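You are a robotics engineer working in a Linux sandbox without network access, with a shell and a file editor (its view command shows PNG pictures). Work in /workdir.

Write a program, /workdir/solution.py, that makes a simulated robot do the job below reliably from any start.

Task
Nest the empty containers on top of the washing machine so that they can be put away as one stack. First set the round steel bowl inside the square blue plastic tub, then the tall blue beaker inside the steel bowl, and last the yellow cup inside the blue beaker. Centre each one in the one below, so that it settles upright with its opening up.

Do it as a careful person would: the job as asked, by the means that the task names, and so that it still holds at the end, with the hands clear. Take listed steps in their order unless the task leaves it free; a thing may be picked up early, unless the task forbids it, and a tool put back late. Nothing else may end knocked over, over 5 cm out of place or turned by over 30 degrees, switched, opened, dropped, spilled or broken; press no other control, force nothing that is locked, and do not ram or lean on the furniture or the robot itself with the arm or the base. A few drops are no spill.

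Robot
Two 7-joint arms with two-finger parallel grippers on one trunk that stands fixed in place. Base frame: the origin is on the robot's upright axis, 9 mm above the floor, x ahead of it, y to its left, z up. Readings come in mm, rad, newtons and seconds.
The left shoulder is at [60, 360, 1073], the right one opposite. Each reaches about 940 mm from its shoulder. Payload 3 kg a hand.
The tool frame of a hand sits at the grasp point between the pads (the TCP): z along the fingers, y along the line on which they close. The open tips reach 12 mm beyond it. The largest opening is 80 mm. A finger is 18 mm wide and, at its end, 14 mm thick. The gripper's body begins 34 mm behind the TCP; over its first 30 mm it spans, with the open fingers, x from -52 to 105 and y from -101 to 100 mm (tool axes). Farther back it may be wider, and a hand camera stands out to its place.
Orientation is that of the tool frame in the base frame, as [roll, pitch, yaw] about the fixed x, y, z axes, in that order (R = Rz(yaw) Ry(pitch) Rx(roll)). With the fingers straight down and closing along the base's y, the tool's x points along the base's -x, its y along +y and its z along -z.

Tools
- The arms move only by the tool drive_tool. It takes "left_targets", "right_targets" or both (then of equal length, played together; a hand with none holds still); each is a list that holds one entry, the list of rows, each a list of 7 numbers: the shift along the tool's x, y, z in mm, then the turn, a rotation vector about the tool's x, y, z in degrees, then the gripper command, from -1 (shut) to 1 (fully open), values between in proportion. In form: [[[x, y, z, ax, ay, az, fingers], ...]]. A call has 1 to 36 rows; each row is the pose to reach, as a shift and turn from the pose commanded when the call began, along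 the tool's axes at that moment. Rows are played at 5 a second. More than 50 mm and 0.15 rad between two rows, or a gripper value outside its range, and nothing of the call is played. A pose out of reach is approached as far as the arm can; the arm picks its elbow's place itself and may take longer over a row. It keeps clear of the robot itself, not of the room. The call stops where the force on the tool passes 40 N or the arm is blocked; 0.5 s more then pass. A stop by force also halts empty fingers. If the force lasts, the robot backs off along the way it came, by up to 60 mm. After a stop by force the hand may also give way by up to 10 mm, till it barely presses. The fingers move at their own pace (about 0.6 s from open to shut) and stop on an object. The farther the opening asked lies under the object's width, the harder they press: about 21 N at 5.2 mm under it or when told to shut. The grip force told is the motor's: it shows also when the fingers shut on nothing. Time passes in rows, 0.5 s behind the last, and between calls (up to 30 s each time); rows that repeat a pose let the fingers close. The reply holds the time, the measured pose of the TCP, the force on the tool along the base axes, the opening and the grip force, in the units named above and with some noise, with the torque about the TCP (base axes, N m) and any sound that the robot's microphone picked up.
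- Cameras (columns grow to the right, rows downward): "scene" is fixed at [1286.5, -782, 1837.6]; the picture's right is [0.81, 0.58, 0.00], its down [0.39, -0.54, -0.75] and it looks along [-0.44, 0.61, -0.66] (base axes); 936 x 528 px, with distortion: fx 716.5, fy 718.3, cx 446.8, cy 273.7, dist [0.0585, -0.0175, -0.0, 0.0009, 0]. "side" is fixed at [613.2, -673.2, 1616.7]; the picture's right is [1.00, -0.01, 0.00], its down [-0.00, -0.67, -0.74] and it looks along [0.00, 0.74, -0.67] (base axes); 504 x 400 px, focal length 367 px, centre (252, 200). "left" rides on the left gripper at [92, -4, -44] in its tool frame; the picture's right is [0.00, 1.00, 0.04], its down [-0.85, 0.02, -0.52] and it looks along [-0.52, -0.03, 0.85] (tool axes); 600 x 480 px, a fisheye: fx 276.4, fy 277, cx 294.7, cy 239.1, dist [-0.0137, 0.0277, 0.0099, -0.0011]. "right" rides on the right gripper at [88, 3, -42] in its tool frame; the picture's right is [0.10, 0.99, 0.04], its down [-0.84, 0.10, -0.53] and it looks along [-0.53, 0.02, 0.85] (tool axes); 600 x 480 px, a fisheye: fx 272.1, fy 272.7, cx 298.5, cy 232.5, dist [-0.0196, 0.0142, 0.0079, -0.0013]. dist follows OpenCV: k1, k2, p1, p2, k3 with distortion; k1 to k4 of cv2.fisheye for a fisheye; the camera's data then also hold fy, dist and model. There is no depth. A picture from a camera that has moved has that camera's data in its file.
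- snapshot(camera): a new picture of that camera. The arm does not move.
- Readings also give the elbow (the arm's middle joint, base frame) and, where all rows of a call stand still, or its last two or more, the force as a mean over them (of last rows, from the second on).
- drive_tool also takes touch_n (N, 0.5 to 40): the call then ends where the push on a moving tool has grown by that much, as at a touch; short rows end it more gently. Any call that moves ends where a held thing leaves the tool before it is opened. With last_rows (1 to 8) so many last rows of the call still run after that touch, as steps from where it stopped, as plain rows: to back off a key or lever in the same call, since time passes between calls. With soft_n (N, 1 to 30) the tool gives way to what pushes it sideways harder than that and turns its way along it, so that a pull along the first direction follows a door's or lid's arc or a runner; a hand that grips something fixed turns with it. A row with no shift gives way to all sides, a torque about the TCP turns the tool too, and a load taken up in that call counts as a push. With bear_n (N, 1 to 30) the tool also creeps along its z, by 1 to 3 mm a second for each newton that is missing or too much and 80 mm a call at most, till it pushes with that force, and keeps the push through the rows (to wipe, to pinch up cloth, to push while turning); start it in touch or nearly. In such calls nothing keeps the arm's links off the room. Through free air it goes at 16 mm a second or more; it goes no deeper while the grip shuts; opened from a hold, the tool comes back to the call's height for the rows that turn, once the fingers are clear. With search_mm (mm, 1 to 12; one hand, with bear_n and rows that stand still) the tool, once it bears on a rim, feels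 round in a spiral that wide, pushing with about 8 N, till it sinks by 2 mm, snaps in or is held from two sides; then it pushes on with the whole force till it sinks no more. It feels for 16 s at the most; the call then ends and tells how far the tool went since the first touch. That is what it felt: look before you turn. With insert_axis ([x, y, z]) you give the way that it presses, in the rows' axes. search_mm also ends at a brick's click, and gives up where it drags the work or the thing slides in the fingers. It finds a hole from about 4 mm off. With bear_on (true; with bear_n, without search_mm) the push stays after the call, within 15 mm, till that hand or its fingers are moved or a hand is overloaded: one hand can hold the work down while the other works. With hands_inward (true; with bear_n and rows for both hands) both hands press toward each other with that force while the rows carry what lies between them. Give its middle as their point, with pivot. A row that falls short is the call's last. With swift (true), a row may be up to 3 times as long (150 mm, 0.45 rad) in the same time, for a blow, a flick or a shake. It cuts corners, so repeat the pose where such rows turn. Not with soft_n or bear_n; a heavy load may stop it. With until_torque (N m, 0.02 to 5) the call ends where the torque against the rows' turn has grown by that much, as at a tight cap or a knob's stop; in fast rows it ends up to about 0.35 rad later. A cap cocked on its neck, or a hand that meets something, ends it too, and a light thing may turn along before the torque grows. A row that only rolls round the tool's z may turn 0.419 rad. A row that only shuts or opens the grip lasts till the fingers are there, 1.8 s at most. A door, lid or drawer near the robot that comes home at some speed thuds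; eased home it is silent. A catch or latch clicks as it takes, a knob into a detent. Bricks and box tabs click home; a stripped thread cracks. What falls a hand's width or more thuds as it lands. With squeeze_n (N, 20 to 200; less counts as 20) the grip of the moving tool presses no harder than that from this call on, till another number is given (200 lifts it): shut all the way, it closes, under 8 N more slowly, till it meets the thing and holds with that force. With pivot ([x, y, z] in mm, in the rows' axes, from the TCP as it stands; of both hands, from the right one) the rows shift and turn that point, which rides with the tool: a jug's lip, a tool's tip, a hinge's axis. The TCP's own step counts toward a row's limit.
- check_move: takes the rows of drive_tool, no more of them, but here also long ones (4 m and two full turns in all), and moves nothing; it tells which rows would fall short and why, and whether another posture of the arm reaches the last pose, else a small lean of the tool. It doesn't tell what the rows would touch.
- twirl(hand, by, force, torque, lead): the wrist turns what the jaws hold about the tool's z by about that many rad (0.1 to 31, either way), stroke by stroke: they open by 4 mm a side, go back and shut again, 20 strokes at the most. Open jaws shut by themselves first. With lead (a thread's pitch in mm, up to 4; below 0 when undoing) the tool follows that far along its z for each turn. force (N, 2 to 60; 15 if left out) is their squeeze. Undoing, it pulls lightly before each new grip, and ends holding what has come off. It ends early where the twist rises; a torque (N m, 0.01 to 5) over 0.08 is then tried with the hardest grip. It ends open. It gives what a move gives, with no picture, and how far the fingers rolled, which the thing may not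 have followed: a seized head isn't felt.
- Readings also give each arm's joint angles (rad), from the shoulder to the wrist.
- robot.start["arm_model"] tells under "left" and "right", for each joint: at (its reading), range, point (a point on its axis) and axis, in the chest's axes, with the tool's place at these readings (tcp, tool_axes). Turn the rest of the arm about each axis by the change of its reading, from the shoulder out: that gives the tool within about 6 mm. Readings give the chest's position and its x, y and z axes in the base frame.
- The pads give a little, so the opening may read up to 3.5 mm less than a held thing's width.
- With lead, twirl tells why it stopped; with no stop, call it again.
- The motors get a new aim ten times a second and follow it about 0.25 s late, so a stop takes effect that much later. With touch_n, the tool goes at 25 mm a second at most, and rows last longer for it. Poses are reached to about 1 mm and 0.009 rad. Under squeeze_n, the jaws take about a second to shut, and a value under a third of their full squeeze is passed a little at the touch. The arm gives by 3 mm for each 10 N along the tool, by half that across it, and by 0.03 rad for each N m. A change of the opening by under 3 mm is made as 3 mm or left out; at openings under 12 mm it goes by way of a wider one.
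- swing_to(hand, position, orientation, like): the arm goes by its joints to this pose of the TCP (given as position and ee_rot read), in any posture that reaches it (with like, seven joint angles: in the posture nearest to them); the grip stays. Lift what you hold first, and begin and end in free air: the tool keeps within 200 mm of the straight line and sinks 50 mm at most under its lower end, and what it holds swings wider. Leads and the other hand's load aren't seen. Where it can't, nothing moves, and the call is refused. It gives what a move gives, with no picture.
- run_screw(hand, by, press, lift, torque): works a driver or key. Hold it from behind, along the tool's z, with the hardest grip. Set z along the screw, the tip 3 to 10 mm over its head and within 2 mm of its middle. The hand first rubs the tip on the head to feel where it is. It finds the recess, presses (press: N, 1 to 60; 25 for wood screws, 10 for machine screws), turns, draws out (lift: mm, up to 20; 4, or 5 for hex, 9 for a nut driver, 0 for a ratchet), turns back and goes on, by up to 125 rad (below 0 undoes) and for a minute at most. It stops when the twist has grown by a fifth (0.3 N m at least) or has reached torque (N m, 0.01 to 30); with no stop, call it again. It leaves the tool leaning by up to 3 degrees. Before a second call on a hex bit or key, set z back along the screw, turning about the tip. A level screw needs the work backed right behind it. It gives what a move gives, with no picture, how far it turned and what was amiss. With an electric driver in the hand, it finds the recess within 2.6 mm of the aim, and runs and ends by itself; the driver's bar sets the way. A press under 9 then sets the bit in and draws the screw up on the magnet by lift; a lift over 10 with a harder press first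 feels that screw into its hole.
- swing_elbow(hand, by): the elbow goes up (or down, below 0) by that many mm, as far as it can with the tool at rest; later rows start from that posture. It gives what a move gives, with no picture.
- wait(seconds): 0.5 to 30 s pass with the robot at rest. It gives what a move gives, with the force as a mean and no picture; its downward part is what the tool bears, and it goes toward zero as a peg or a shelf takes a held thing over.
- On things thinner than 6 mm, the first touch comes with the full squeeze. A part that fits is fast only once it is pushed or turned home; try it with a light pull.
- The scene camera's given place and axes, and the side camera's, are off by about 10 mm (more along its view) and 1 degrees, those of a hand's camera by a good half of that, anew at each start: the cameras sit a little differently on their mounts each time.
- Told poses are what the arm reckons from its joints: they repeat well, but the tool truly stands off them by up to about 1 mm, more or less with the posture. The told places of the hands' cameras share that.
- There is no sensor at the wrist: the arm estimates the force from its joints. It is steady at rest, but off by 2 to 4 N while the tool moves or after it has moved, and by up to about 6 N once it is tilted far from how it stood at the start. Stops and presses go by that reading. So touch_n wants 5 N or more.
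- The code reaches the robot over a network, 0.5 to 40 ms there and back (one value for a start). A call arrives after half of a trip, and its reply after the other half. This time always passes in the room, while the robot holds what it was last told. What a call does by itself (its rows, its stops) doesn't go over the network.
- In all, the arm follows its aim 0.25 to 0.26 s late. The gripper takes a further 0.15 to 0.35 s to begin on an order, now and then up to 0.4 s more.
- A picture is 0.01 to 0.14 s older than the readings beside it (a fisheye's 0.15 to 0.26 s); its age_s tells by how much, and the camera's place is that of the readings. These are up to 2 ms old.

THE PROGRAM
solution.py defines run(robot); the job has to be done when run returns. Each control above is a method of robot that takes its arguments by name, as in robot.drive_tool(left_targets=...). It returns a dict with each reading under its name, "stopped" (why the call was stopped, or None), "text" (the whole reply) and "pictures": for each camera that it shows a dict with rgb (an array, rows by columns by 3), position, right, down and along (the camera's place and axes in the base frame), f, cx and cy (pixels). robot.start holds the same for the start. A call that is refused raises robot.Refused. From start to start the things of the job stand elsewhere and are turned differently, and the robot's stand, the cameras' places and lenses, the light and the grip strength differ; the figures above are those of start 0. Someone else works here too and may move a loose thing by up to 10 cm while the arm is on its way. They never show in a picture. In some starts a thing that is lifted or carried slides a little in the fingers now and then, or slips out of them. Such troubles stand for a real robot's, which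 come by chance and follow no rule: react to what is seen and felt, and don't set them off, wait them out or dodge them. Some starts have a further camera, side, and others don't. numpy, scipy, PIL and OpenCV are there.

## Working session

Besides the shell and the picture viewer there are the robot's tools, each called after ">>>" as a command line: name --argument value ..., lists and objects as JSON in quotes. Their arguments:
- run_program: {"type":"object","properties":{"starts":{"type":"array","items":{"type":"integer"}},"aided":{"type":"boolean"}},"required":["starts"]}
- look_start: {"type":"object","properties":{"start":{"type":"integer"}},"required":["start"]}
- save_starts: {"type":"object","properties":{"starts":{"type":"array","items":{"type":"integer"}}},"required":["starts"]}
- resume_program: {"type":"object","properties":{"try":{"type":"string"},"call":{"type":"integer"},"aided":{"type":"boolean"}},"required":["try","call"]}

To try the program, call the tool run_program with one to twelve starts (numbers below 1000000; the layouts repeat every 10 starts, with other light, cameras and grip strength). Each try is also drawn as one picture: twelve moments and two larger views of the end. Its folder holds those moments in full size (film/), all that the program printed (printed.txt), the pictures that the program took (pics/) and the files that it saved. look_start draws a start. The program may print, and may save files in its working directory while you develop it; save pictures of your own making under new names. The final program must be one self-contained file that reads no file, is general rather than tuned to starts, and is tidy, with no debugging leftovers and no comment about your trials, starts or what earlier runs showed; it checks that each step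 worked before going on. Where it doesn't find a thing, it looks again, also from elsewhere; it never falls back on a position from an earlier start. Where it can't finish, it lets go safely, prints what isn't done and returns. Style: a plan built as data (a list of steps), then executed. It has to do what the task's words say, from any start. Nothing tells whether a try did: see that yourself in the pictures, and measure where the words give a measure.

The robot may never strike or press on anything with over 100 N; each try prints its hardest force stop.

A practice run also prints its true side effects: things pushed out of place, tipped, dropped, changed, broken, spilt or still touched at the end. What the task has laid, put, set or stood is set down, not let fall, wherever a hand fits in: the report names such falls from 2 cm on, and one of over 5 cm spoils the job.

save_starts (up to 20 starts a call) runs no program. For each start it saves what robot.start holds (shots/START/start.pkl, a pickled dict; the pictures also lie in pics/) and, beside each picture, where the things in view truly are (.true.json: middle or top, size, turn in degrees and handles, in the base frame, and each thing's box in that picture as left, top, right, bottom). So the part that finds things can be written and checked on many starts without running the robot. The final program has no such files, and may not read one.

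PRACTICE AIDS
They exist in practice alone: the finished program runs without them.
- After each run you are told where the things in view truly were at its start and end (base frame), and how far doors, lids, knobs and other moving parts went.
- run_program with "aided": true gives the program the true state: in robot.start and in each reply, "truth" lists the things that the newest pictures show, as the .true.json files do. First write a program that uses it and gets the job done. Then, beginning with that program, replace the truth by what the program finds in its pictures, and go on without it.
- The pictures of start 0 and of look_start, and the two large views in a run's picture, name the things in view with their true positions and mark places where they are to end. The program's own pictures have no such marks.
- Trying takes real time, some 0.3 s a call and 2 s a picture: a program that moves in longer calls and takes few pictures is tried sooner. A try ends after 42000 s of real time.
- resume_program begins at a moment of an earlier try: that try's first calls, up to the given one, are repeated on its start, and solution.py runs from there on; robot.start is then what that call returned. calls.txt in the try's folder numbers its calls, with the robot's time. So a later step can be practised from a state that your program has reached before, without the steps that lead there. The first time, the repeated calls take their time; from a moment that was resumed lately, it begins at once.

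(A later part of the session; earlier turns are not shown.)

```bash
cd /workdir && ls && cat mk.sh mkd.sh && wc -l src/*.py && cat src/p6.py
```

```text
__pycache__
cal.py
cam0.py
col.py
dbg.py
e1.py
e10.py
e11.py
e2.py
e3.py
e4.py
e5.py
e6.py
e7.py
e8.py
e9.py
ed.py
exp1.py
final_v6.py
final_v7.py
lg.sh
lib0.py
mk.sh
mkd.sh
mont.py
o1.txt
o2.txt
o3.txt
off.py
pics
room.py
runs
sh.py
shots
solution.py
src
src_v1
src_v2
src_v3
src_v4
src_v5
src_v6
src_v7
start0
t1.py
t10.py
t11.py
t12.py
t13.py
t14.py
t15.py
t16.py
t17.py
t18.py
t19.py
t2.py
t20.py
t21.py
t22.py
t23.py
t24.py
t3.py
t4.py
t5.py
t6.py
t7.py
t8.py
t9.py
tr.py
cd /workdir; cat src/p[1-6].py > solution.py; [ "$1" = final ] || cat src/dev.py >> solution.py; python3 -m py_compile solution.py
cd /workdir; sh mk.sh; sed "s/DROPLIST/$1/" src/drop.py >> solution.py; python3 -m py_compile solution.py
   51 src/dev.py
   25 src/drop.py
   20 src/lay.py
  213 src/p1.py
  280 src/p2.py
  124 src/p3.py
  234 src/p4.py
  192 src/p5.py
  381 src/p6.py
 1520 total
# ----------------------------------------------------------------------- job

TRAVEL_HEIGHT = 175  # of an empty hand over the machine
ATTEMPTS = 10
CALIBRATION_VIEWS = (  # wrist's twist toward the other arm, pitch, distance
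    (80, -15, 330), (30, 25, 330), (0, -15, 190), (-40, 20, 200), (-100, -20, 300))
Load = namedtuple("Load", "thing grip held")  # held: the thing's pose in the tool's frame


class Job:
    def __init__(self, robot):
        self.robot = robot
        self.arms = [Arm(robot, hand) for hand in HANDS]
        self.arm = None  # the working arm
        self.load = None  # what it holds
        self.scene = Scene()
        self.planner = Planner(self.scene, self.arms)

    # looking

    def view(self, camera, picture=None):
        picture = picture or self.robot.snapshot(camera=camera)["pictures"][camera]
        if camera not in HANDS:
            return View(camera, picture)
        arm = self.arms[HANDS.index(camera)]
        view = View(camera, picture, arm.pose, arm.opening)
        view.correct(self.scene.mount_errors.get(camera, np.zeros(6)))
        return view

    def look(self):
        return self.view(self.arm.hand)

    def look_at(self, point, twist=0, pitch=0, distance=260):
        """Picture a point from above, keeping to the robot's side of it."""
        arm = self.arm
        ahead = toward(arm.bearing(point))
        axes = tool_axes(heading(ahead) + twist, pitch)
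        pose = Pose(point - axes @ (np.array([90, 0, -43]) + distance * np.array([-0.52, 0, 0.85])), axes)
        pose.p[2] = max(pose.p[2], self.scene.level + TRAVEL_HEIGHT)
        while apart(pose.p, arm.shoulder) > 420 and (
                arm.spare_reach(pose) < 25 or self.planner.past_far_edges(pose.outward(self.planner.body)) > -10):
            pose = pose.shifted(-10 * ahead)
        pose = pose.shifted(ahead * max(380 - apart(pose.p, arm.shoulder), 0))
        self.travel(pose)
        return self.look()

    def travel(self, goal, arm=None):
        """Take an empty hand to a pose, over the top of everything."""
        arm = arm or self.arm
        z = self.scene.level + TRAVEL_HEIGHT - 5
        way_in = drawn_back(goal, np.linalg.norm(arm.pose.p - goal.p))
        if apart(arm.pose.p, way_in.p) > 12 or np.linalg.norm(turn_of(arm.pose.R.T @ goal.R)) > 8:
            arm.rise_to(z)
            if goal.p[2] < z:
                arm.move(goal.shifted(UP * (z - goal.p[2])))
        arm.move(goal)

    def use(self, arm, focus):
        """Make this the working arm; the first time, calibrate its camera."""
        for other in self.arms:
            if other is not arm and apart(other.pose.p, other.rest.p) > 20:
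                self.travel(other.rest, other)
        self.arm = arm
        for extra in (0, 40, 80):
            if arm.hand in self.scene.mount_errors:
                return
            inward = np.sign(arm.shoulder[1])
            views = [self.look_at(focus, twist * inward, pitch, distance + extra)
                     for twist, pitch, distance in CALIBRATION_VIEWS]
            if self.scene.calibrate(arm.hand, views):
                self.scene.find_top(views)
                self.scene.find_clutter(views)
            else:
                for thing in self.scene.others(*self.scene.stack[1:]):
                    self.scene.follow(views[-1], thing)
        if arm.hand not in self.scene.mount_errors:
            raise Setback(f"the {arm.hand} camera's pictures do not agree")

    # steps of the plan

    def survey(self):
        pictures = self.robot.start["pictures"]
        views = [self.view(camera, picture) for camera, picture in pictures.items()]
        missing = self.scene.survey(views)
        for pitch in (0, 25):
            if not missing:
                return
            for arm in self.arms:
                inward = arm.bearing(arm.rest.p) - 35 * np.sign(arm.shoulder[1])
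                arm.move(Pose(arm.rest.p + UP * 4 * pitch, tool_axes(inward, pitch)))
            missing = self.scene.survey([self.view(camera) for camera in pictures])
        if missing:
            raise Setback(f"the {missing} is not to be seen")

    def nest(self, inner, outer):
        scene = self.scene
        thing, outer = scene.things[inner], scene.things[outer]
        for _ in range(ATTEMPTS):
            was_inside, has_fallen = scene.stands_in(thing, outer), False
            try:
                way = self.approach(thing, outer)
                self.pick(thing, way)
                if was_inside:
                    self.centre(outer)
                elif outer.distance(way.goal.p, solid=True) < 0:
                    self.insert(outer)
                else:
                    self.set_down(way.goal)
            except Setback as setback:
                print(f"{inner}: {setback}")
                has_fallen = self.load is not None and not was_inside
                self.let_go()
                self.search(thing)
            if len(scene.stack) > 1 and not scene.stands_in(outer, scene.stack[-2]):
                self.nest(scene.stack.pop().name, scene.stack[-1].name)
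                self.search(thing)
            # What fell into its place is set anew by hand, unless the fit itself has centred it.
            if scene.is_nested(thing, outer) and (thing.wedges_in(outer) or not has_fallen):
                scene.stack.append(thing)
                return
        raise Setback(f"the {inner} would not settle in the {outer.name}")

    def clear(self):
        for arm in self.arms:
            if apart(arm.pose.p, arm.rest.p) > 20:
                self.travel(arm.rest, arm)

    # finding a thing again

    def inspect(self, thing):
        """See from two sides how a thing that was just let go has settled."""
        twist, _ = self.arm.attitude(self.arm.pose)
        views = [self.look(), self.look_at(thing.mouth(), twist - np.copysign(70, twist), 0, 170)]
        thing.pose, share = self.scene.sunken(views, thing)
        if share < SEEN or not any(map(self.scene.follow_stack, views[::-1])):
            raise Setback("it is not where it was let go")

    def search(self, thing):
        """Look all over the machine for a thing, and see whether it has upset the stack."""
        scene = self.scene
        last = scene.under(thing.middle())
        for focus, pitch in (((2 * last + scene.top.pose.p) / 3, -12), (scene.top.pose.p, 0), (last, -20)):
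            inward = np.sign(self.arm.shoulder[1])
            views = [self.look_at(focus, twist * inward, pitch, 320) for twist in (70, 0, -90)]
            if any(map(scene.follow_stack, views)) and scene.search(views, thing):
                scene.check_uppermost(views)
                scene.find_clutter(views)
                return
        raise Setback(f"the {thing.name} or the tub is not on the machine any more")

    # handling

    def choose_way(self, thing, outer):
        """Straight into outer if the thing stands upright; else it is stood on a
        free spot first, or, failing that, laid so that this can be done."""
        planner, way = self.planner, None
        if thing.pose.tilt < 25:
            way = planner.transfer(thing, thing.pose, [(self.scene.seat(thing, outer), 0)], self.arm)
        for goals in (planner.safe_spots, planner.beds):
            way = way or planner.transfer(thing, thing.pose, goals(thing), self.arm)
        return way

    def push_free(self, thing):
        """Push a thing that lies too close to another for any grip into the open."""
        shove = not thing.in_tub and self.planner.shove(thing)
        if shove:
            arm, begin, end = shove
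            self.use(arm, thing.middle())
            arm.set_fingers(0)
            self.travel(begin.shifted(70 * UP))
            if not arm.feel(begin, 5):
                arm.feel(end, 5)
                arm.move(arm.pose.shifted(10 * unit(begin.p - end.p)))

    def approach(self, thing, outer):
        """Bring a hand down over the thing, following it if it is moved."""
        for _ in range(8):
            way = self.choose_way(thing, outer)
            arm = way.arm if way else self.arm or min(self.arms, key=lambda a: apart(a.shoulder, thing.middle()))
            if arm is not self.arm or arm.hand not in self.scene.mount_errors:
                self.use(arm, (thing.middle() + 2 * outer.middle()) / 3)
                continue
            if not way:
                self.push_free(thing)
                raise Setback("no hand could take it")
            if abs(arm.order - way.grip.approach) > 1:
                arm.set_fingers(way.grip.approach)
            for height in (70, 35):
                expected = thing.middle()
                self.travel(drawn_back(spun(thing.pose, way.pick_turn) @ way.grip.take @ way.grip.pose, height))
                view = self.look()
                if not self.scene.follow(view, thing):
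                    raise Setback("it is not where it was")
                self.scene.follow_others(view, thing)
                if apart(thing.middle(), expected) > 4:
                    break
            else:
                return way
        raise Setback("it does not stay in its place")

    def pick(self, thing, way):
        arm, grip = self.arm, way.grip
        tool = spun(thing.pose, way.pick_turn) @ grip.take @ grip.pose
        if arm.feel(tool, 5) and arm.feel(tool) and arm.pose.p[2] > tool.p[2] + 3:
            raise Setback("the fingers met something on the way down")
        pose, share = self.scene.match(self.look(), thing, thing.pose, 4)
        if share < 0.35 or apart(thing.middle(pose), thing.middle()) > 6:
            raise Setback("it is not between the fingers")
        arm.set_fingers(0)
        self.load = Load(thing, grip, arm.pose.inverse() @ spun(pose, way.pick_turn) @ grip.take)
        thing.in_tub = False
        self.check_grip()

    def is_holding(self):
        return self.load and max(self.load.grip.width - 8, 0.4) < self.arm.opening < self.load.grip.width + 4

    def check_grip(self):
        if not self.is_holding():
            raise Setback("it is not in the fingers")

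    def check_load(self):
        """See how the load sits in the fingers now; returns the picture."""
        self.check_grip()
        (thing, _, held), tool, view = self.load, self.arm.pose, self.look()
        pose, share = in_hand(view, thing, tool @ held)
        thing.pose = pose if share > 0.4 else tool @ held
        self.load = self.load._replace(held=tool.inverse() @ thing.pose)
        return view

    def tool_for(self, goal):
        """The tool pose that holds the load at goal, but for a turn about its axis."""
        _, grip, held = self.load
        planned = goal @ grip.pose @ held
        return Pose(goal.p, turn_by(swing(planned.R[:, 2], goal.R[:, 2])) @ planned.R) @ held.inverse()

    def carry(self, tool):
        """Take the load over a tool pose by the lowest free way; returns a picture from
        there. A load that has slid to the fingertips is put down for a new grip."""
        while True:
            thing, grip, held = self.load
            if held.inverse().p[2] > thing.height + 1 or (grip.pose @ held).tilt > 20:
                self.put_down()
                raise Setback("it has slid in the fingers")
            begin, end = self.planner.route(self.arm, thing, held, tool)
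            is_high_enough = begin.p[2] < self.arm.pose.p[2] + 5
            self.arm.move(end if is_high_enough else begin, 20)
            view = self.check_load()
            if is_high_enough:
                return view

    def landing(self, seat):
        """The load's pose as it lands on seat, turned to suit the hand."""
        thing, grip, _ = self.load
        cost, angle = self.planner.best_turn(self.arm, thing, seat, grip, True)
        if cost == np.inf:
            raise Setback("its place is out of reach now")
        return spun(seat, angle) @ grip.tip

    def lower(self, goal, entry):
        """Lower the load to goal, by feel for the last entry mm."""
        arm, tool = self.arm, self.tool_for(goal)
        arm.move(tool.shifted(entry * UP), 10)
        if not arm.feel(tool.shifted(8 * UP), 5):
            arm.feel(tool.shifted(-15 * UP), 2)

    def release(self):
        thing, grip, held = self.load
        thing.pose, self.load = self.arm.pose @ held, None
        self.arm.set_fingers(grip.release)

    def withdraw(self):
        self.arm.move(self.arm.pose @ Pose(-25 * UP), 10)
        self.arm.rise_to(self.arm.pose.p[2] + 60)

    def put_down(self):
        """Lower the load by feel, right where it is, and leave it there."""
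        arm, (thing, _, held) = self.arm, self.load
        height = thing.lowest(arm.pose @ held) - self.scene.level
        arm.feel(arm.pose.shifted(-(height + 12) * UP), 3)
        self.release()
        self.withdraw()

    def set_down(self, spot):
        thing, goal = self.load.thing, self.landing(spot)
        self.carry(self.tool_for(goal))
        self.lower(goal, 20)
        self.release()
        self.withdraw()
        thing.pose = spot

    def insert(self, outer):
        """Carry the load away from the machine's edges, then up and into outer."""
        scene, thing = self.scene, self.load.thing
        if scene.stack[0].distance(thing.pose.p, solid=True) > 5:
            for stopover in self.planner.stopovers(self.arm, thing):
                scene.follow_others(self.carry(stopover), thing)
        for _ in range(4):
            goal = self.landing(scene.seat(thing, outer))
            expected = outer.pose.p
            if not scene.follow_stack(self.carry(self.tool_for(goal))):
                raise Setback(f"the {outer.name} is not where it was")
            if apart(outer.pose.p, expected) < 8:
                break
        goal = goal.shifted(outer.pose.p - expected)
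        self.lower(goal, outer.mouth()[2] + 8 - goal.p[2])
        self.release()
        thing.in_tub = True
        if thing.wedges_in(outer):
            self.twist_home(thing, outer)
        self.withdraw()
        self.inspect(thing)

    def centre(self, outer):
        """Lift a load that stands in outer just clear, and set it down in the middle."""
        arm, thing = self.arm, self.load.thing
        shift = (outer.pose.p - thing.pose.p) * [1, 1, 0]
        arm.move(arm.pose.shifted(shift + 10 * UP), 5)
        self.put_down()
        thing.in_tub = True
        self.inspect(thing)

    def twist_home(self, thing, outer):
        """A close fit may wedge early; eased and twisted a little, it sinks further."""
        arm = self.arm
        before, after = (arm.pose.nudged(np.array([0, 0, rise, 0, 0, twist]), outer.mouth())
                         for rise, twist in ((3, -5), (6, 5)))
        for _ in range(3):
            arm.move(before, 5)
            pose, share = self.scene.sunken([self.look()], thing)
            proud = thing.mouth(pose)[2] - outer.mouth()[2]
            if share < SEEN or not 0.25 < proud / thing.height < 0.45:
                return
            arm.set_fingers(0)
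            arm.rise_to(after.p[2])
            arm.feel(after)
            arm.set_fingers(80)

    def let_go(self):
        """Set down whatever is still held, and lift the hand clear."""
        arm = self.arm
        if self.load:
            arm.set_fingers(0)
            thing, _, held = self.load
            thing.pose = arm.pose @ held
            with contextlib.suppress(Setback):
                self.check_load()
                for spot, _ in self.planner.safe_spots(thing):
                    tool = arm.pose.shifted(spot.p - self.scene.under(thing.middle()))
                    if arm.spare_reach(tool) > 15:
                        self.carry(tool)
                        break
        with contextlib.suppress(Setback):
            if self.is_holding():
                self.put_down()
        if self.is_holding():
            self.release()
        self.load = None
        arm.rise_to(self.scene.level + TRAVEL_HEIGHT)
        arm.set_fingers(80)


Step = namedtuple("Step", "purpose action arguments")
PLAN = [
    Step("find the containers", Job.survey, ()),
    Step("set the bowl in the tub", Job.nest, ("bowl", "tub")),
    Step("set the beaker in the bowl", Job.nest, ("beaker", "bowl")),
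    Step("set the cup in the beaker", Job.nest, ("cup", "beaker")),
    Step("take the hands clear", Job.clear, ()),
]


def run(robot):
    job = Job(robot)
    for index, step in enumerate(PLAN):
        try:
            step.action(job, *step.arguments)
        except Setback as setback:
            print(f"Giving up: {setback}. Not done: {', '.join(s.purpose for s in PLAN[index:])}.")
            with contextlib.suppress(Setback):
                job.clear()
            return
```

```bash
cd /workdir && cat src/p4.py src/p5.py
```

```text
# --------------------------------------------------------------------- scene

SEEN = 0.5  # least share of a contour that must lie on edges
UPRIGHT = 6  # greatest tilt that counts as upright
LYING = 88  # tilt of a tapered vessel on its side


class Scene:
    """What is known of the machine's top, the containers and the cameras."""

    def __init__(self):
        self.things = containers()
        self.top = Container("machine top", [(-1, 8), (0, 8)], 0, 0, core=(288, 275))
        self.level = MACHINE_HEIGHT
        self.clutter = Clutter()
        self.mount_errors = {}
        self.stack = [self.things["tub"]]

    def others(self, *these):
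        return [t for t in self.things.values() if t not in these and t.pose is not None]

    def over_edge(self, points):
        """How far points lie outside the machine's top; below 0 inside."""
        return (np.abs(self.top.pose.inward(points)[..., :2]) - self.top.core - self.top.radii[-1]).max(-1)

    def under(self, point):
        return np.array([*point[:2], self.level])

    def room(self, thing, spots):
        """How much room the thing would have around it, standing on these spots."""
        return np.minimum(gap(spots + 50 * UP, self.others(thing)) - thing.radius,
                          self.clutter.distance(spots + 10 * UP) - thing.radii[0])

    def vacant(self, thing, spots, others):
        """Where the thing could stand on the machine."""
        free = spots[..., 0] > 100 if self.top.pose is None else self.over_edge(spots) < 10
        for other in others:
            free &= other.distance(spots + 40 * UP, solid=True) > 0.5 * thing.radii[-1]
        return free

    def survey(self, views):
        """Rough places of everything; returns the name of what is not found."""
        for thing in (self.top, *self.things.values()):
            thing.pose = None
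        around, reach = np.array([500.0, 0.0, self.level]), 1100
        for thing in self.things.values():
            others = self.others(thing)
            pose, score = scan(views, thing, around, reach, loose=2,
                               allowed=lambda s: self.vacant(thing, s, others) & (s[..., 0] < 1100))[0]
            if score < 0.25:
                return thing.name
            thing.pose, around, reach = pose, self.stack[0].pose.p if others else pose.p, 550
        return None if self.find_top(views) else self.top.name

    def find_top(self, views):
        feet = np.array([self.under(t.pose.p) for t in self.others()])
        pose, score = scan(views, self.top, feet.mean(0), 250, loose=1,
                           allowed=lambda s: (np.linalg.norm(s[..., None, :] - feet, axis=-1) < 400).all(-1))[0]
        if score > 0.3:
            self.top.pose = pose
        return score > 0.3

    def find_clutter(self, views):
        """Spots on the machine that are coloured in every picture that shows them."""
        spots = self.top.pose.outward(level_grid(280, 7) + UP * Clutter.height / 2)
        spots = spots[(self.over_edge(spots) < -25) & (gap(spots, self.others()) > 14)]
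        shown, coloured = np.zeros((2, len(views), len(spots)), bool)
        for i, view in enumerate(views):
            pixels = view.project(spots)
            shown[i], tint = view.in_frame(pixels), np.diff(sample(view.soft, pixels))
            if shown[i].any():
                coloured[i] = shown[i] & (np.linalg.norm(tint - np.median(tint[shown[i]], axis=0), axis=1) > 0.2)
        likely = coloured.sum(0) > 1
        shown = shown[:, likely] & ~np.array([view.hidden(spots[likely], self.others(), 5) for view in views])
        self.clutter = Clutter(spots[likely][(coloured[:, likely] >= shown).all(0) & (shown.sum(0) > 1)])

    def match(self, view, thing, pose, reach, rise=0.5):
        """The thing's pose near the given one in a picture, and its agreement."""
        others, step = self.others(thing), max(reach / 8, 1.5)
        shifts = level_grid(reach, step)
        scores = likeness(view, thing, pose, shifts, step + 1, others)
        seeds = [pose.shifted(shifts[scores.argmax()])] if scores.max() >= 0.2 else []
        if thing.in_tub:  # its mirror image in the steel may hide its outline
            seeds.append(pose)
        return max((fit([view], thing, seed, sliding(thing, pose, rise), others) for seed in seeds),
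                   key=merit, default=(pose, 0.0))

    def calibrate(self, camera, views):
        """From one hand camera's views at several turns of the wrist: how it sits
        on its mount, the machine's height and the containers' places and sizes."""
        things = [t for t in self.others() if t.pose.tilt < UPRIGHT]

        def enough(sightings):
            return any(sum(s.thing is t for s in sightings) >= len(views) - 1 for t in things)

        sightings = []
        for view, thing in itertools.product(views, things):
            pose, share = self.match(view, thing, thing.pose, 36, rise=10)
            if share > SEEN:
                sightings.append(sight(view, thing, pose, 2.5, self.others(thing)))
        if not enough(sightings):
            return False
        level, before = self.level, [(t.pose, t.scale) for t in things]
        size, shape = (0.002, 0.002) if self.mount_errors else (0.025, 0.005)

        def apply(x):
            self.level = level + x[6]
            for view in views:
                view.correct(x[:6])
            for thing, (pose, scale), v in zip(things, before, x[7:].reshape(-1, 7)):
                thing.pose = pose.nudged(np.array([v[0], v[1], x[6], 0, 0, v[2] * (not thing.is_round)]), pose.p)
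                thing.scale = scale + v[3] + (v[[4, 4, 6]] if thing.is_round else v[4:])

        def residuals(x):
            apply(x)
            return np.concatenate([misses(s, s.thing.pose) for s in sightings])

        spreads = np.array([6, 6, 6, 0.6, 0.6, 0.6, 10] + [20, 20, 10, size, shape, shape, shape] * len(things))
        x = robust_solve(residuals, spreads, np.zeros(len(spreads)), (40, 20, 10, 5, 3, 2))
        for reach in (3, 2.5):
            apply(x)
            sightings = [sight(v, t, t.pose, reach, self.others(t)) for v, t in itertools.product(views, things)]
            sightings = [s for s in sightings if agreement(s, s.thing.pose) > 0.4]
            if not enough(sightings):
                apply(0 * x)
                return False
            x = robust_solve(residuals, spreads, x, (2, 1.5))
        apply(x)
        self.mount_errors[camera] = x[:6]
        return True

    def follow(self, view, thing, slack=0.0):
        """Update where a thing is, if that is over slack from where it was."""
        riders = self.stack[self.stack.index(thing) + 1:] if thing in self.stack else []
        pose, share = self.match(view, thing, thing.pose, 12)
        sure = 0.65 if thing.is_round else 0.85  # straight sides still match if it was moved along them
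        if share < sure and thing.pose.tilt < UPRIGHT:
            others = self.others(thing, *riders)
            rough, _ = scan([view], thing, self.under(thing.pose.p), 130,
                            lambda s: self.vacant(thing, s, others), others=others)[0]
            moved = self.match(view, thing, rough, 12)
            if merit(moved) > share + 0.05:
                pose, share = moved
        if share < SEEN:
            return False
        if np.abs(pose.outward(thing.skin()) - thing.pose.outward(thing.skin())).max() > slack:
            for rider in riders:
                rider.pose = rider.pose.shifted(pose.p - thing.pose.p)
            thing.pose = pose
        return True

    def follow_others(self, view, thing):
        """Update the places of the other loose containers, where these are in plain view."""
        loose = self.others(*self.stack[1:])
        for other in self.others(thing, *self.stack[1:]):
            points = other.pose.outward(other.skin(16))
            hidden = view.hidden(points, [t for t in loose if t is not other])
            if (view.in_frame(view.project(points)) & ~hidden).mean() > 0.85:
                self.follow(view, other, slack=10)

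    def follow_stack(self, view):
        """Update the tub's place, and that of what is nested uppermost in it."""
        if not self.follow(view, self.stack[0], slack=5):
            return False
        inner = self.stack[-1]
        if inner is not self.stack[0]:
            pose, share = fit([view], inner, inner.pose, sliding(inner, inner.pose), self.others(inner), (4, 2.5))
            if share > SEEN and apart(pose.p, inner.pose.p) < 4:
                inner.pose = inner.pose.shifted((pose.p - inner.pose.p) * (0.3 if inner.hue is None else 0.8))
        return True

    def sunken(self, views, thing):
        """The upright pose to which a released thing has sunk, and its agreement."""
        poses = [Pose(thing.pose.p - depth * UP) for depth in range(0, 31, 5)]
        return max((fit(views, thing, p, sliding(thing, p, 3), self.others(thing)) for p in poses), key=merit)

    def search_seat(self, views, thing):
        """Update a thing's pose if it stands upright on top of the stack; else False."""
        seat = self.seat(thing, [t for t in self.stack if t is not thing][-1])
        was_in_tub, thing.in_tub = thing.in_tub, True
        pose, share = max((fit(views, thing, seat.shifted(shift), sliding(thing, seat, 1), self.others(thing))
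                           for shift in level_grid(16, 8)), key=merit)
        found = share > 0.68 and abs(pose.p[2] - seat.p[2]) < 15
        thing.pose, thing.in_tub = (pose, True) if found else (thing.pose, was_in_tub)
        return found

    def search(self, views, thing, least=SEEN):
        """Update a thing's pose, however it lies on the machine or the stack; False if not seen."""
        if self.search_seat(views, thing):
            return True
        others, tub = self.others(thing), self.stack[0]
        flat = [thing.resting(0), thing.resting(180)] + [thing.resting(LYING, a) for a in range(0, 360, 20)]
        askew = [thing.resting(0)] + [thing.resting(t, a) for t in range(24, 130, 24) for a in range(0, 360, 30)]
        on_machine = [(self.top.pose.p, 370, lambda s: self.vacant(thing, s, others), flat)]
        summit = max(t.mouth()[2] for t in self.stack) - self.level
        on_stack = [(tub.pose.p + z * UP, 110, lambda s: tub.distance(s, solid=True) < 40, askew)
                    for z in np.linspace(8, summit, round(summit / 17))]
        best = False, thing.pose, thing.in_tub
        for thing.in_tub, places in ((False, on_machine), (True, on_stack)):
            guesses = [pose for place in places for pose, _ in scan(views, thing, *place)[:10]]
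            pose, share = settle(views, thing, guesses, others)
            if pose.tilt < UPRIGHT:
                pose = Pose(thing.middle(pose) - UP * thing.height / 2)
            if share > least and thing.lowest(pose) > self.level - 6:
                least, best = share, (True, pose, thing.in_tub)
                if share > 0.75:
                    break
        found, thing.pose, thing.in_tub = best
        return found

    def check_uppermost(self, views):
        """Update the pose of what was nested last, in case it has been knocked."""
        for thing in self.stack[1:][-1:]:
            pose, share = fit(views, thing, thing.pose, sliding(thing, thing.pose), self.others(thing))
            if share > SEEN:
                thing.pose = pose
            else:
                self.search(views, thing, max(SEEN, share + 0.15))

    def seat(self, thing, outer):
        """The pose in which the thing would rest in the middle of outer."""
        z = outer.floor
        if thing.wedges_in(outer):
            z = outer.height - 0.68 * thing.height
        return Pose(outer.pose.outward(UP * z))

    def stands_in(self, thing, outer, slack=24):
        seat = self.seat(thing, outer)
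        return thing.pose.tilt < UPRIGHT and apart(thing.pose.p, seat.p) < slack and thing.pose.p[2] < seat.p[2] + 8

    def is_nested(self, thing, outer):
        return self.stands_in(thing, outer, slack=9)


# ------------------------------------------------------------------ planning

Grip = namedtuple("Grip", "pose take tip width approach release cost")
Transfer = namedtuple("Transfer", "cost arm grip pick_turn goal")
CARRY_HEIGHT = 36  # low, so that a fall does little harm, yet a fallen load is clear of the fingers
SLIDE = 20  # how far a load may sink in the fingers and still be held


def grips(thing):
    """Ways to hold a container, in its own frame: across it, under the rim or (if
    it has toppled) lower down, or by its wall where it is too wide for the jaws. The
    wall may be taken aslant, for a longer reach, so that the jaws tilt it (take); it
    lands on its foot's far edge (tip), which leaves the outer finger more room."""
    plain = Pose(0 * UP)
    if 2 * thing.radius < 76:
        for pitch in (0, 8, 16, 22, 33, 42, 65, 90, 115, 138, -10, -20, -30, -42, -55, -65, -74, -90, -115, -138):
            z = np.interp(abs(pitch), (16, 40, 74, 106), (0.83 * thing.height, *[thing.height - 12] * 2, 12))
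            pose = Pose(z * UP, tool_axes(0, pitch))
            off_palm = max(-pose.inward(thing.surface())[:, 2].min() - 29.5, 0)
            yield Grip(pose @ Pose(-off_palm * UP), plain, plain, 2 * thing.radius_at(z), 80, 80,
                       min((pitch / 20) ** 2, 4 + abs(pitch) / 20))
        return
    z = thing.height - 6
    slope = np.degrees(np.arctan2(thing.radius - thing.radius_at(z - 13), 20))
    leans = (0, 0), (12, 0), (-12, 0), (0, 10), (0, 18), (0, 26)
    for side, (pitch, slant) in itertools.product((1, -1), leans):
        at = np.array([0, side * (thing.radius_at(z) - 2.5), z])
        take = plain.nudged(np.array([0, 0, 0, -side * slant, 0, 0]), at)
        tip = plain.nudged(np.array([0, 0, 0, 4 * side, 0, 0]), np.array([0, -side * thing.radii[0], 0]))
        yield Grip(Pose(at, tool_axes(0, pitch, -side * slope)), take, tip, 5.0, 18 if thing.in_tub else 40, 18,
                   (pitch / 12) ** 2 + slant / 2)


def spun(pose, angle):
    """A round container's pose with a chosen turn about its axis."""
    return Pose(pose.p, turn_by(swing(UP, pose.R[:, 2])) @ turn("z", angle))


def drawn_back(tool, by):
    """A tool pose moved as nearly upward as the open jaws allow."""
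    return tool.shifted(by * square_to(tool.R[:, 1], UP))


def lack(value, wanted, measure):
    """A cost that grows as value falls below what is wanted."""
    return (np.maximum(wanted - value, 0) / measure) ** 2


def finger_points(opening):
    return np.vstack([block(*box) for box in finger_boxes(opening)])


class Planner:
    """Chooses the hands, grips and ways that have the most room to spare."""

    def __init__(self, scene, arms):
        self.scene, self.arms = scene, arms
        self.body = np.vstack([block(*box, step=14) for box in HAND_BOXES + CAMERA_BOXES])

    def past_far_edges(self, points):
        """How far points pass the machine's far edges, where wall and counter are."""
        top = self.scene.top
        robot, half = top.pose.inward(np.zeros(3))[:2], top.core + top.radii[-1]
        q = top.pose.inward(points)[:, :2]
        return (np.where(np.abs(robot) > half, -np.sign(robot) * q, np.abs(q)) - half).max()

    def cost(self, arm, tool, fingers, obstacles):
        """How awkward a tool pose is; infinite if out of reach or in collision."""
        spare = min(arm.spare_reach(tool), arm.spare_reach(tool.shifted(110 * UP)))
        if spare < 6 or tool.R[2, 2] > -0.25 or abs(tool.R[2, 1]) > 0.7:
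            return np.inf
        back, wrist, elbow = arm.joints_at(tool)
        forearm, axis = unit(wrist - elbow), tool.R[:, 2]
        down = square_to(forearm, -UP)
        bend = axis @ down + 0.8 * abs(axis @ np.cross(forearm, down))
        twist, _ = arm.attitude(tool)
        twists = twist, twist + wrapped(heading((wrist - back) @ tool.R) - twist)
        twist_left = min(min(twists) - arm.twist_range[0], arm.twist_range[1] - max(twists))
        if bend < 0.2 or twist_left < 18:
            return np.inf
        level, body = self.scene.level, tool.outward(self.body)
        past = self.past_far_edges(body)
        low = np.vstack([body[body[:, 2] < level + 150], tool.outward(fingers)])
        links = np.array([back - 30 * axis, wrist, wrist - 70 * forearm])
        room = min([min(o.distance(low).min(), o.distance(links).min() - 70) for o in obstacles]
                   + [low[:, 2].min() - level, links[:, 2].min() - 70 - level])
        if past > 50 or room < 3:
            return np.inf
        return (lack(spare, 50, 18) + lack(twist_left, 45, 20) + 0.5 * (twist / 90) ** 2
                + lack(bend, 0.45, 0.15) + lack(-past, 10, 22) + lack(room, 20, 6))

    def best_turn(self, arm, thing, pose, grip, placing):
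        """The cost of a grip and its best turn about the thing's axis."""
        hold = (grip.tip if placing else grip.take) @ grip.pose
        openings = [grip.release] if placing else [grip.approach, grip.width]
        fingers = np.vstack([finger_points(opening) for opening in openings])
        obstacles = [*self.scene.others(thing), self.scene.clutter]

        def cost(angle):
            return self.cost(arm, spun(pose, angle) @ hold, fingers, obstacles), angle

        least, angle = min(map(cost, range(0, 360, 8)))
        return min(map(cost, range(angle - 6, angle + 7, 2))) if least < np.inf else (least, angle)

    def transfer(self, thing, source, goals, favoured):
        """The best way to take the thing from source to one of the goals (pose and cost), or None."""
        ways = []
        for arm, grip in itertools.product(self.arms, grips(thing)):
            pick, pick_turn = self.best_turn(arm, thing, source, grip, False)
            for goal, cost in goals if pick < np.inf else ():
                cost += grip.cost + pick + self.best_turn(arm, thing, goal, grip, True)[0]
                ways.append(Transfer(cost + 0.5 * (arm is not favoured), arm, grip, pick_turn, goal))
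        return min((w for w in ways if w.cost < np.inf), key=lambda w: w.cost, default=None)

    def risk(self, thing, spots):
        """What it would cost to drop the thing on these spots: least well within reach,
        far from the machine's edges and from the clutter, and a little way off the tub."""
        scene = self.scene
        spare = np.max([arm.span + 180 - np.linalg.norm(spots - arm.shoulder, axis=1) for arm in self.arms], axis=0)
        return (lack(-scene.over_edge(spots), 260, 35) + lack(spare, 180, 35)
                + lack(scene.clutter.distance(spots), 150, 35)
                + ((gap(spots, scene.stack) - thing.radius - 45) / 35) ** 2)

    def safe_spots(self, thing, room=18):
        """Free places for the thing, as pose and cost."""
        spots = self.scene.top.pose.outward(level_grid(240, 12))
        costs = self.risk(thing, spots) + np.linalg.norm(spots - thing.middle(), axis=1) / 250
        costs[self.scene.room(thing, spots) < room] = np.inf
        chosen = []
        while len(chosen) < 20 and costs.min() < np.inf:
            spot = spots[costs.argmin()]
            chosen.append((Pose(spot), costs.min()))
            costs[np.linalg.norm(spots - spot, axis=1) < 20 + 3 * len(chosen)] = np.inf
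        return chosen

    def beds(self, thing):
        """Poses on its side for the thing, cheapest where a hand could stand it up from there."""
        beds = []
        for (spot, cost), yaw in itertools.product(self.safe_spots(thing, 45)[:8], range(0, 360, 45)):
            bed = thing.resting(LYING, yaw).shifted(spot.p)
            onward = self.transfer(thing, bed, [(spot, 0)], None)
            distance = min(apart(spot.p, arm.shoulder) for arm in self.arms)
            beds.append((bed, cost + (onward.cost if onward else distance / 5)))
        return beds

    def shove(self, thing):
        """An arm and two tool poses, between which the shut fingers would push
        a thing that lies on the machine lengthwise into the open; or None."""
        scene, fingers = self.scene, finger_points(0)
        obstacles, here = [*scene.others(thing), scene.clutter], scene.under(thing.middle())
        best, least = None, np.inf
        for arm, end, yaw, length in itertools.product(self.arms, (0, 180), range(0, 360, 90), range(60, 200, 30)):
            way = toward(heading(thing.pose.R[:, 2]) + end)
            begin = Pose(here - way * (thing.height / 2 + 30) + 43 * UP, tool_axes(heading(way) + yaw))
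            shifts = np.linspace(0 * way, length * way, 8)
            spots = here + shifts - 12 * way
            if scene.room(thing, spots)[-1] > 36 and scene.clutter.distance(spots + 45 * way)[2:].min() > 25:
                cost = (max(self.cost(arm, begin.shifted(s), fingers, obstacles) for s in shifts)
                        + self.risk(thing, spots)[-1])
                if cost < least and scene.over_edge(spots[-1]) < -80:
                    best, least = (arm, begin, begin.shifted(shifts[-1])), cost
        return best

    def stopovers(self, arm, thing):
        """Tool poses that take the held thing round everything to a safe spot."""
        here = self.scene.under(thing.middle())
        spots = self.scene.top.pose.outward(level_grid(265, 12))
        spots = np.array([here] + [spot for spot in spots[self.scene.room(thing, spots) > 23]
                                   if arm.spare_reach(arm.pose.shifted(spot - here + 100 * UP)) > 15])
        tree = cKDTree(spots)
        lengths, before = dijkstra(tree.sparse_distance_matrix(tree, 40), indices=0, return_predecessors=True)
        way = [np.argmin(self.risk(thing, spots) + lengths / 40)]
        while way[0]:
            way.insert(0, before[way[0]])
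        corners = cv2.approxPolyDP(np.float32(spots[way, :2] - here[:2]), 11, False)[1:, 0]
        return [arm.pose.shifted(np.r_[corner, 0]) for corner in corners]

    def route(self, arm, thing, held, tool):
        """The lowest pair of poses, over the hand and over tool, between which the
        hand and its load pass everything, even if the load slides in the fingers."""
        scene, load = self.scene, held.outward(thing.surface())
        points = np.vstack([load, finger_points(arm.opening), self.body])
        for z in scene.level + np.arange(CARRY_HEIGHT, 200, 4):
            ends = [t.shifted(UP * (z - thing.lowest(t @ held))) for t in (arm.pose, tool)]
            poses = [ends[0], *arm.path(*ends, 20)]
            swept = np.vstack([pose.outward(points) for pose in poses])
            slid = np.vstack([pose.outward(load) for pose in poses]) - SLIDE * UP
            if (swept[:, 2].min() > scene.level + Clutter.height
                    and gap(np.vstack([swept[swept[:, 2] < z + 130], slid]), scene.others(thing)).min() > 9):
                break
        return ends
```

```bash
cd /workdir && cat src/p3.py src/dev.py src/drop.py && sh mkd.sh "{'bowl':[(1,0.9)],'beaker':[(1,1)]}" && tail -30 solution.py | head -5
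```

```text
# ---------------------------------------------------------------------- arms

class Setback(Exception):
    """A step did not go as planned; it may be tried again."""


def tool_axes(yaw, pitch=0.0, roll=0.0):
    """Fingers down with the camera looking toward yaw; pitch leans them that way."""
    return turn("z", yaw) @ turn("x", roll) @ turn("y", -pitch) @ np.diag([-1.0, 1.0, -1.0])


def swing(a, b):
    """The shortest turn that takes the unit vector a to b."""
    axis = np.cross(a, b)
    return unit(axis) * np.degrees(np.arctan2(np.linalg.norm(axis), a @ b))


def square_to(axis, v):
    """The direction at right angles to axis that is nearest to v."""
    return unit(v - axis * (axis @ v) / (axis @ axis))


class Arm:
    def __init__(self, robot, hand):
        self.robot, self.hand = robot, hand
        model = robot.start["arm_model"][hand]
        joints = np.array(model["point"])
        self.shoulder = joints[0] + robot.start["chest position"]
        self.span = np.linalg.norm(joints[3] - joints[1]) + np.linalg.norm(joints[4] - joints[3])
        wrist = np.array(model["tool_axes"]) @ (model["tcp"] - joints[5])
        self.wrist_offset, self.hand_length = np.hypot(*wrist[:2]), wrist[2]
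        self.twist_range = np.sort(np.degrees(model["range"][6]) * np.sign(model["axis"][6][2]))
        self.read(robot.start)
        self.order = self.opening
        aside = self.bearing(self.pose.p) + 25 * np.sign(self.shoulder[1])
        self.rest = Pose(self.shoulder + 370 * toward(aside) + 90 * UP, tool_axes(aside))

    def read(self, reply):
        axes = Rotation.from_euler("xyz", reply[self.hand + "_ee_rot"]).as_matrix()
        self.pose = Pose(reply[self.hand + "_position"], axes)
        self.opening = reply[self.hand + "_gripper_width"]

    def bearing(self, point):
        return heading(point - self.shoulder)

    def attitude(self, pose):
        """The wrist's twist from the arm's bearing, and the tool's lean."""
        lean = swing(-UP, pose.R[:, 2])
        middle = self.twist_range.mean()
        yaw = heading(-turn_by(-lean) @ pose.R[:, 0])
        return wrapped(yaw - self.bearing(pose.p) - middle) + middle, lean

    def spare_reach(self, pose):
        """How far the arm is from being stretched, or folded up, at a pose."""
        axis = pose.R[:, 2]
        way = pose.p - self.hand_length * axis - self.shoulder
        length = np.hypot(way @ axis, np.linalg.norm(np.cross(way, axis)) - self.wrist_offset)
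        return min(self.span - length, length - 0.27 * self.span)

    def joints_at(self, pose):
        """Where the back of the hand, the wrist and the raised elbow would be."""
        axis = pose.R[:, 2]
        back = wrist = pose.p - self.hand_length * axis
        for _ in range(2):
            way = wrist - self.shoulder
            rise = np.sqrt(max(self.span ** 2 - way @ way, 0)) / 2
            elbow = self.shoulder + 0.44 * way + rise * square_to(way, UP)
            wrist = back + self.wrist_offset * square_to(axis, elbow - back)
        return back, wrist, elbow

    def path(self, begin, goal, speed):
        """Tool poses on a straight way, with the wrist turning within its range."""
        (twist0, lean0), (twist1, lean1) = self.attitude(begin), self.attitude(goal)
        yaw0, yaw1 = twist0 + self.bearing(begin.p), twist1 + self.bearing(goal.p)
        angle = abs(yaw1 - yaw0) + np.linalg.norm(lean1 - lean0)
        count = int(1.3 * max(np.linalg.norm(goal.p - begin.p) / speed, angle / 7)) + 1
        even = np.arange(1, count + 1) / count
        return [Pose(begin.p + s * (goal.p - begin.p),
                     turn_by(lean0 + s * (lean1 - lean0)) @ tool_axes(yaw0 + s * (yaw1 - yaw0)))
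                for s in even - 0.3 * np.sin(2 * np.pi * even) / (2 * np.pi)]

    def drive(self, rows, **options):
        fingers = float(np.clip(self.order / 40 - 1, -1, 1))
        rows = [[float(v) for v in row] + [fingers] for row in rows]
        try:
            reply = self.robot.drive_tool(**{self.hand + "_targets": [rows]}, **options)
        except self.robot.Refused as refusal:
            raise Setback(f"a move was refused: {refusal}") from refusal
        self.read(reply)
        return reply["stopped"]

    def glide(self, goal, speed, **options):
        """Straight to goal at up to speed mm a row; tells why it stopped, if it did."""
        path = [*self.path(self.pose, goal, speed), goal, goal]
        for part in np.array_split(path, (len(path) + 23) // 24):
            steps = [self.pose.inverse() @ pose for pose in part]
            stopped = self.drive([[*s.p, *turn_of(s.R)] for s in steps], **options)
            if stopped:
                return stopped
            if np.linalg.norm(self.pose.p - part[-1].p) > 8:
                raise Setback(f"the {self.hand} arm fell short")
        return None

    def move(self, goal, speed=40):
        stopped = self.glide(goal, speed)
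        if stopped:
            raise Setback(stopped)

    def feel(self, goal, speed=4):
        """Slowly to goal; True if it touched something on the way."""
        stopped = self.glide(goal, speed, touch_n=6)
        if stopped and "force" not in stopped:
            raise Setback(stopped)
        return bool(stopped)

    def rise_to(self, z, speed=30):
        if z > self.pose.p[2] + 1:
            self.move(self.pose.shifted(UP * (z - self.pose.p[2])), speed)

    def set_fingers(self, opening):
        self.order = opening
        self.drive(np.zeros((2, 6)))




# ---- dev only
import pickle as _pk, time as _tm
np.set_printoptions(precision=1,suppress=True,linewidth=200)
_LOG=open('log.txt','w'); _N=[0]; _J=[None]
def _log(*a): print(*a,file=_LOG,flush=True)
def _fmt(r):
    if isinstance(r,Pose): return f'P{r.p} tilt {r.tilt:.1f}'
    if isinstance(r,Container): return r.name
    if isinstance(r,Arm): return r.hand
    if isinstance(r,Grip): return f'grip{r.pose.R[:,2].round(2).tolist()}'
    if isinstance(r,View): return f'v{r.n}'
    if isinstance(r,float): return f'{r:.2f}'
    if isinstance(r,(tuple,list)): return '('+', '.join(_fmt(v) for v in r)+')'
    return str(r) if isinstance(r,(str,int,bool,np.bool_,np.ndarray,type(None))) else '.'
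def _wrap(o,n,k=9):
    f=o[n] if isinstance(o,dict) else getattr(o,n)
    def g(*a,**kw):
        t=_tm.process_time(); r=f(*a,**kw); _log('  ',n,_fmt(a[:k]),'->',_fmt(r[0] if n=='scan' else r),f'{_tm.process_time()-t:.1f}s'); return r
    if isinstance(o,dict): o[n]=g
    else: setattr(o,n,g)
for _o,_n,_k in ((globals(),'fit',3),(globals(),'scan',4),(Job,'choose_way',2),(Planner,'shove',2),(Scene,'search',3),(Scene,'is_nested',3),(Planner,'stopovers',0),(Planner,'route',0),(Scene,'sunken',3)): _wrap(_o,_n,_k)
_view=Job.view
def _v(self,camera,picture=None):
    _J[0]=self
    picture=picture or self.robot.snapshot(camera=camera)['pictures'][camera]
    v=_view(self,camera,picture); _N[0]+=1; v.n=_N[0]; sc=self.scene
    P=lambda p:None if p is None else (p.p,p.R)
    _pk.dump(dict(cam=camera,pic=picture,tool=P(v.tool),opening=v.opening,mount=sc.mount_errors.get(camera),level=sc.level,top=P(sc.top.pose),stack=[t.name for t in sc.stack],things={k:(P(t.pose),t.scale) for k,t in sc.things.items()}),open(f'w{v.n:03d}.pkl','wb'))
    _log('VIEW',v.n,camera); return v
Job.view=_v
_cal=Scene.calibrate
def _c(self,camera,views):
    r=_cal(self,camera,views); _log('CAL',camera,r,[v.n for v in views],np.round(self.mount_errors.get(camera,0),2).tolist(),round(self.level,1),{k:(t.pose.p.round(1).tolist(),t.scale.round(3).tolist()) for k,t in self.things.items() if t.pose}); return r
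Scene.calibrate=_c
_cl=Job.check_load
def _cl2(self):
    a=self.load.held; v=_cl(self); b=self.load.held; _log('HOLD',self.load.thing.name,f'v{v.n}',b.p-a.p,swing(a.R[:,2],b.R[:,2])); return v
Job.check_load=_cl2
_drv=Arm.drive; _rd=Arm.read
def _r(self,reply): _rd(self,reply); self.reply=reply; self.force=np.array(reply[self.hand+'_force'])
def _d(self,rows,**o):
    s=_drv(self,rows,**o); tw,le=self.attitude(self.pose)
    snd=[l for l in self.reply['text'].split('\n') if 'sound' in l or 'heard' in l]
    _log(f"t{self.reply['t']:.1f} {self.hand} n{len(rows)} {o or ''} at {self.pose.p} tw {tw:.0f} lean {np.linalg.norm(le):.0f} w {self.opening} F {self.force}",(s or '')[:110],*snd); return s
Arm.drive=_d; Arm.read=_r
_print=print
def print(*a,**k):
    _print(*a,**k)
    if 'file' not in k: _print('PRINT',*a,file=_LOG,flush=True)

# ---- dev only: test of the recovery, the program itself lets the load fall
ATTEMPTS=16
_DROPS=DROPLIST
_carry=Job.carry
def _c2(self,goal):
    t=self.load.thing; todo=_DROPS.get(t.name)
    if todo and self.scene.stack[0].distance((goal@self.load.held).p,solid=True)<0:
        up,along=todo.pop(0); a,b=self.planner.route(self.arm,t,self.load.held,goal); arm=self.arm
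        arm.move(Pose(arm.pose.p+(a.p-arm.pose.p)*up-20*UP,a.R),20); a,b=a.shifted(-20*UP),b.shifted(-20*UP)
        if along: P=arm.path(a,b,5); arm.move(P[int(along*(len(P)-1))],20)
        _log('PRINT DROP',t.name,(arm.pose@self.load.held).p-UP*self.scene.level)
        arm.set_fingers(min(arm.opening+20,80)); arm.rise_to(arm.pose.p[2]+30); raise Setback('test')
    return _carry(self,goal)
Job.carry=_c2
_se=Job.search
def _s2(self,thing):
    _se(self,thing); _log('PRINT FOUND',thing.name,thing.middle()-UP*self.scene.level,round(thing.pose.tilt),round(heading(thing.pose.R[:,2])),'tubgap',round(float(self.scene.stack[0].distance(thing.middle(),solid=True))))
Job.search=_s2

def print(*a,**k):
    if 'file' in k: _print(*a,**k)
    else:
        _print('PRINT',*a,file=_LOG,flush=True)
        if 'Giving' in a[0]: _print(a[0][:60])
Arm.drive=_d; Arm.read=_r
_print=print
def print(*a,**k):
    _print(*a,**k)
    if 'file' not in k: _print('PRINT',*a,file=_LOG,flush=True)
```

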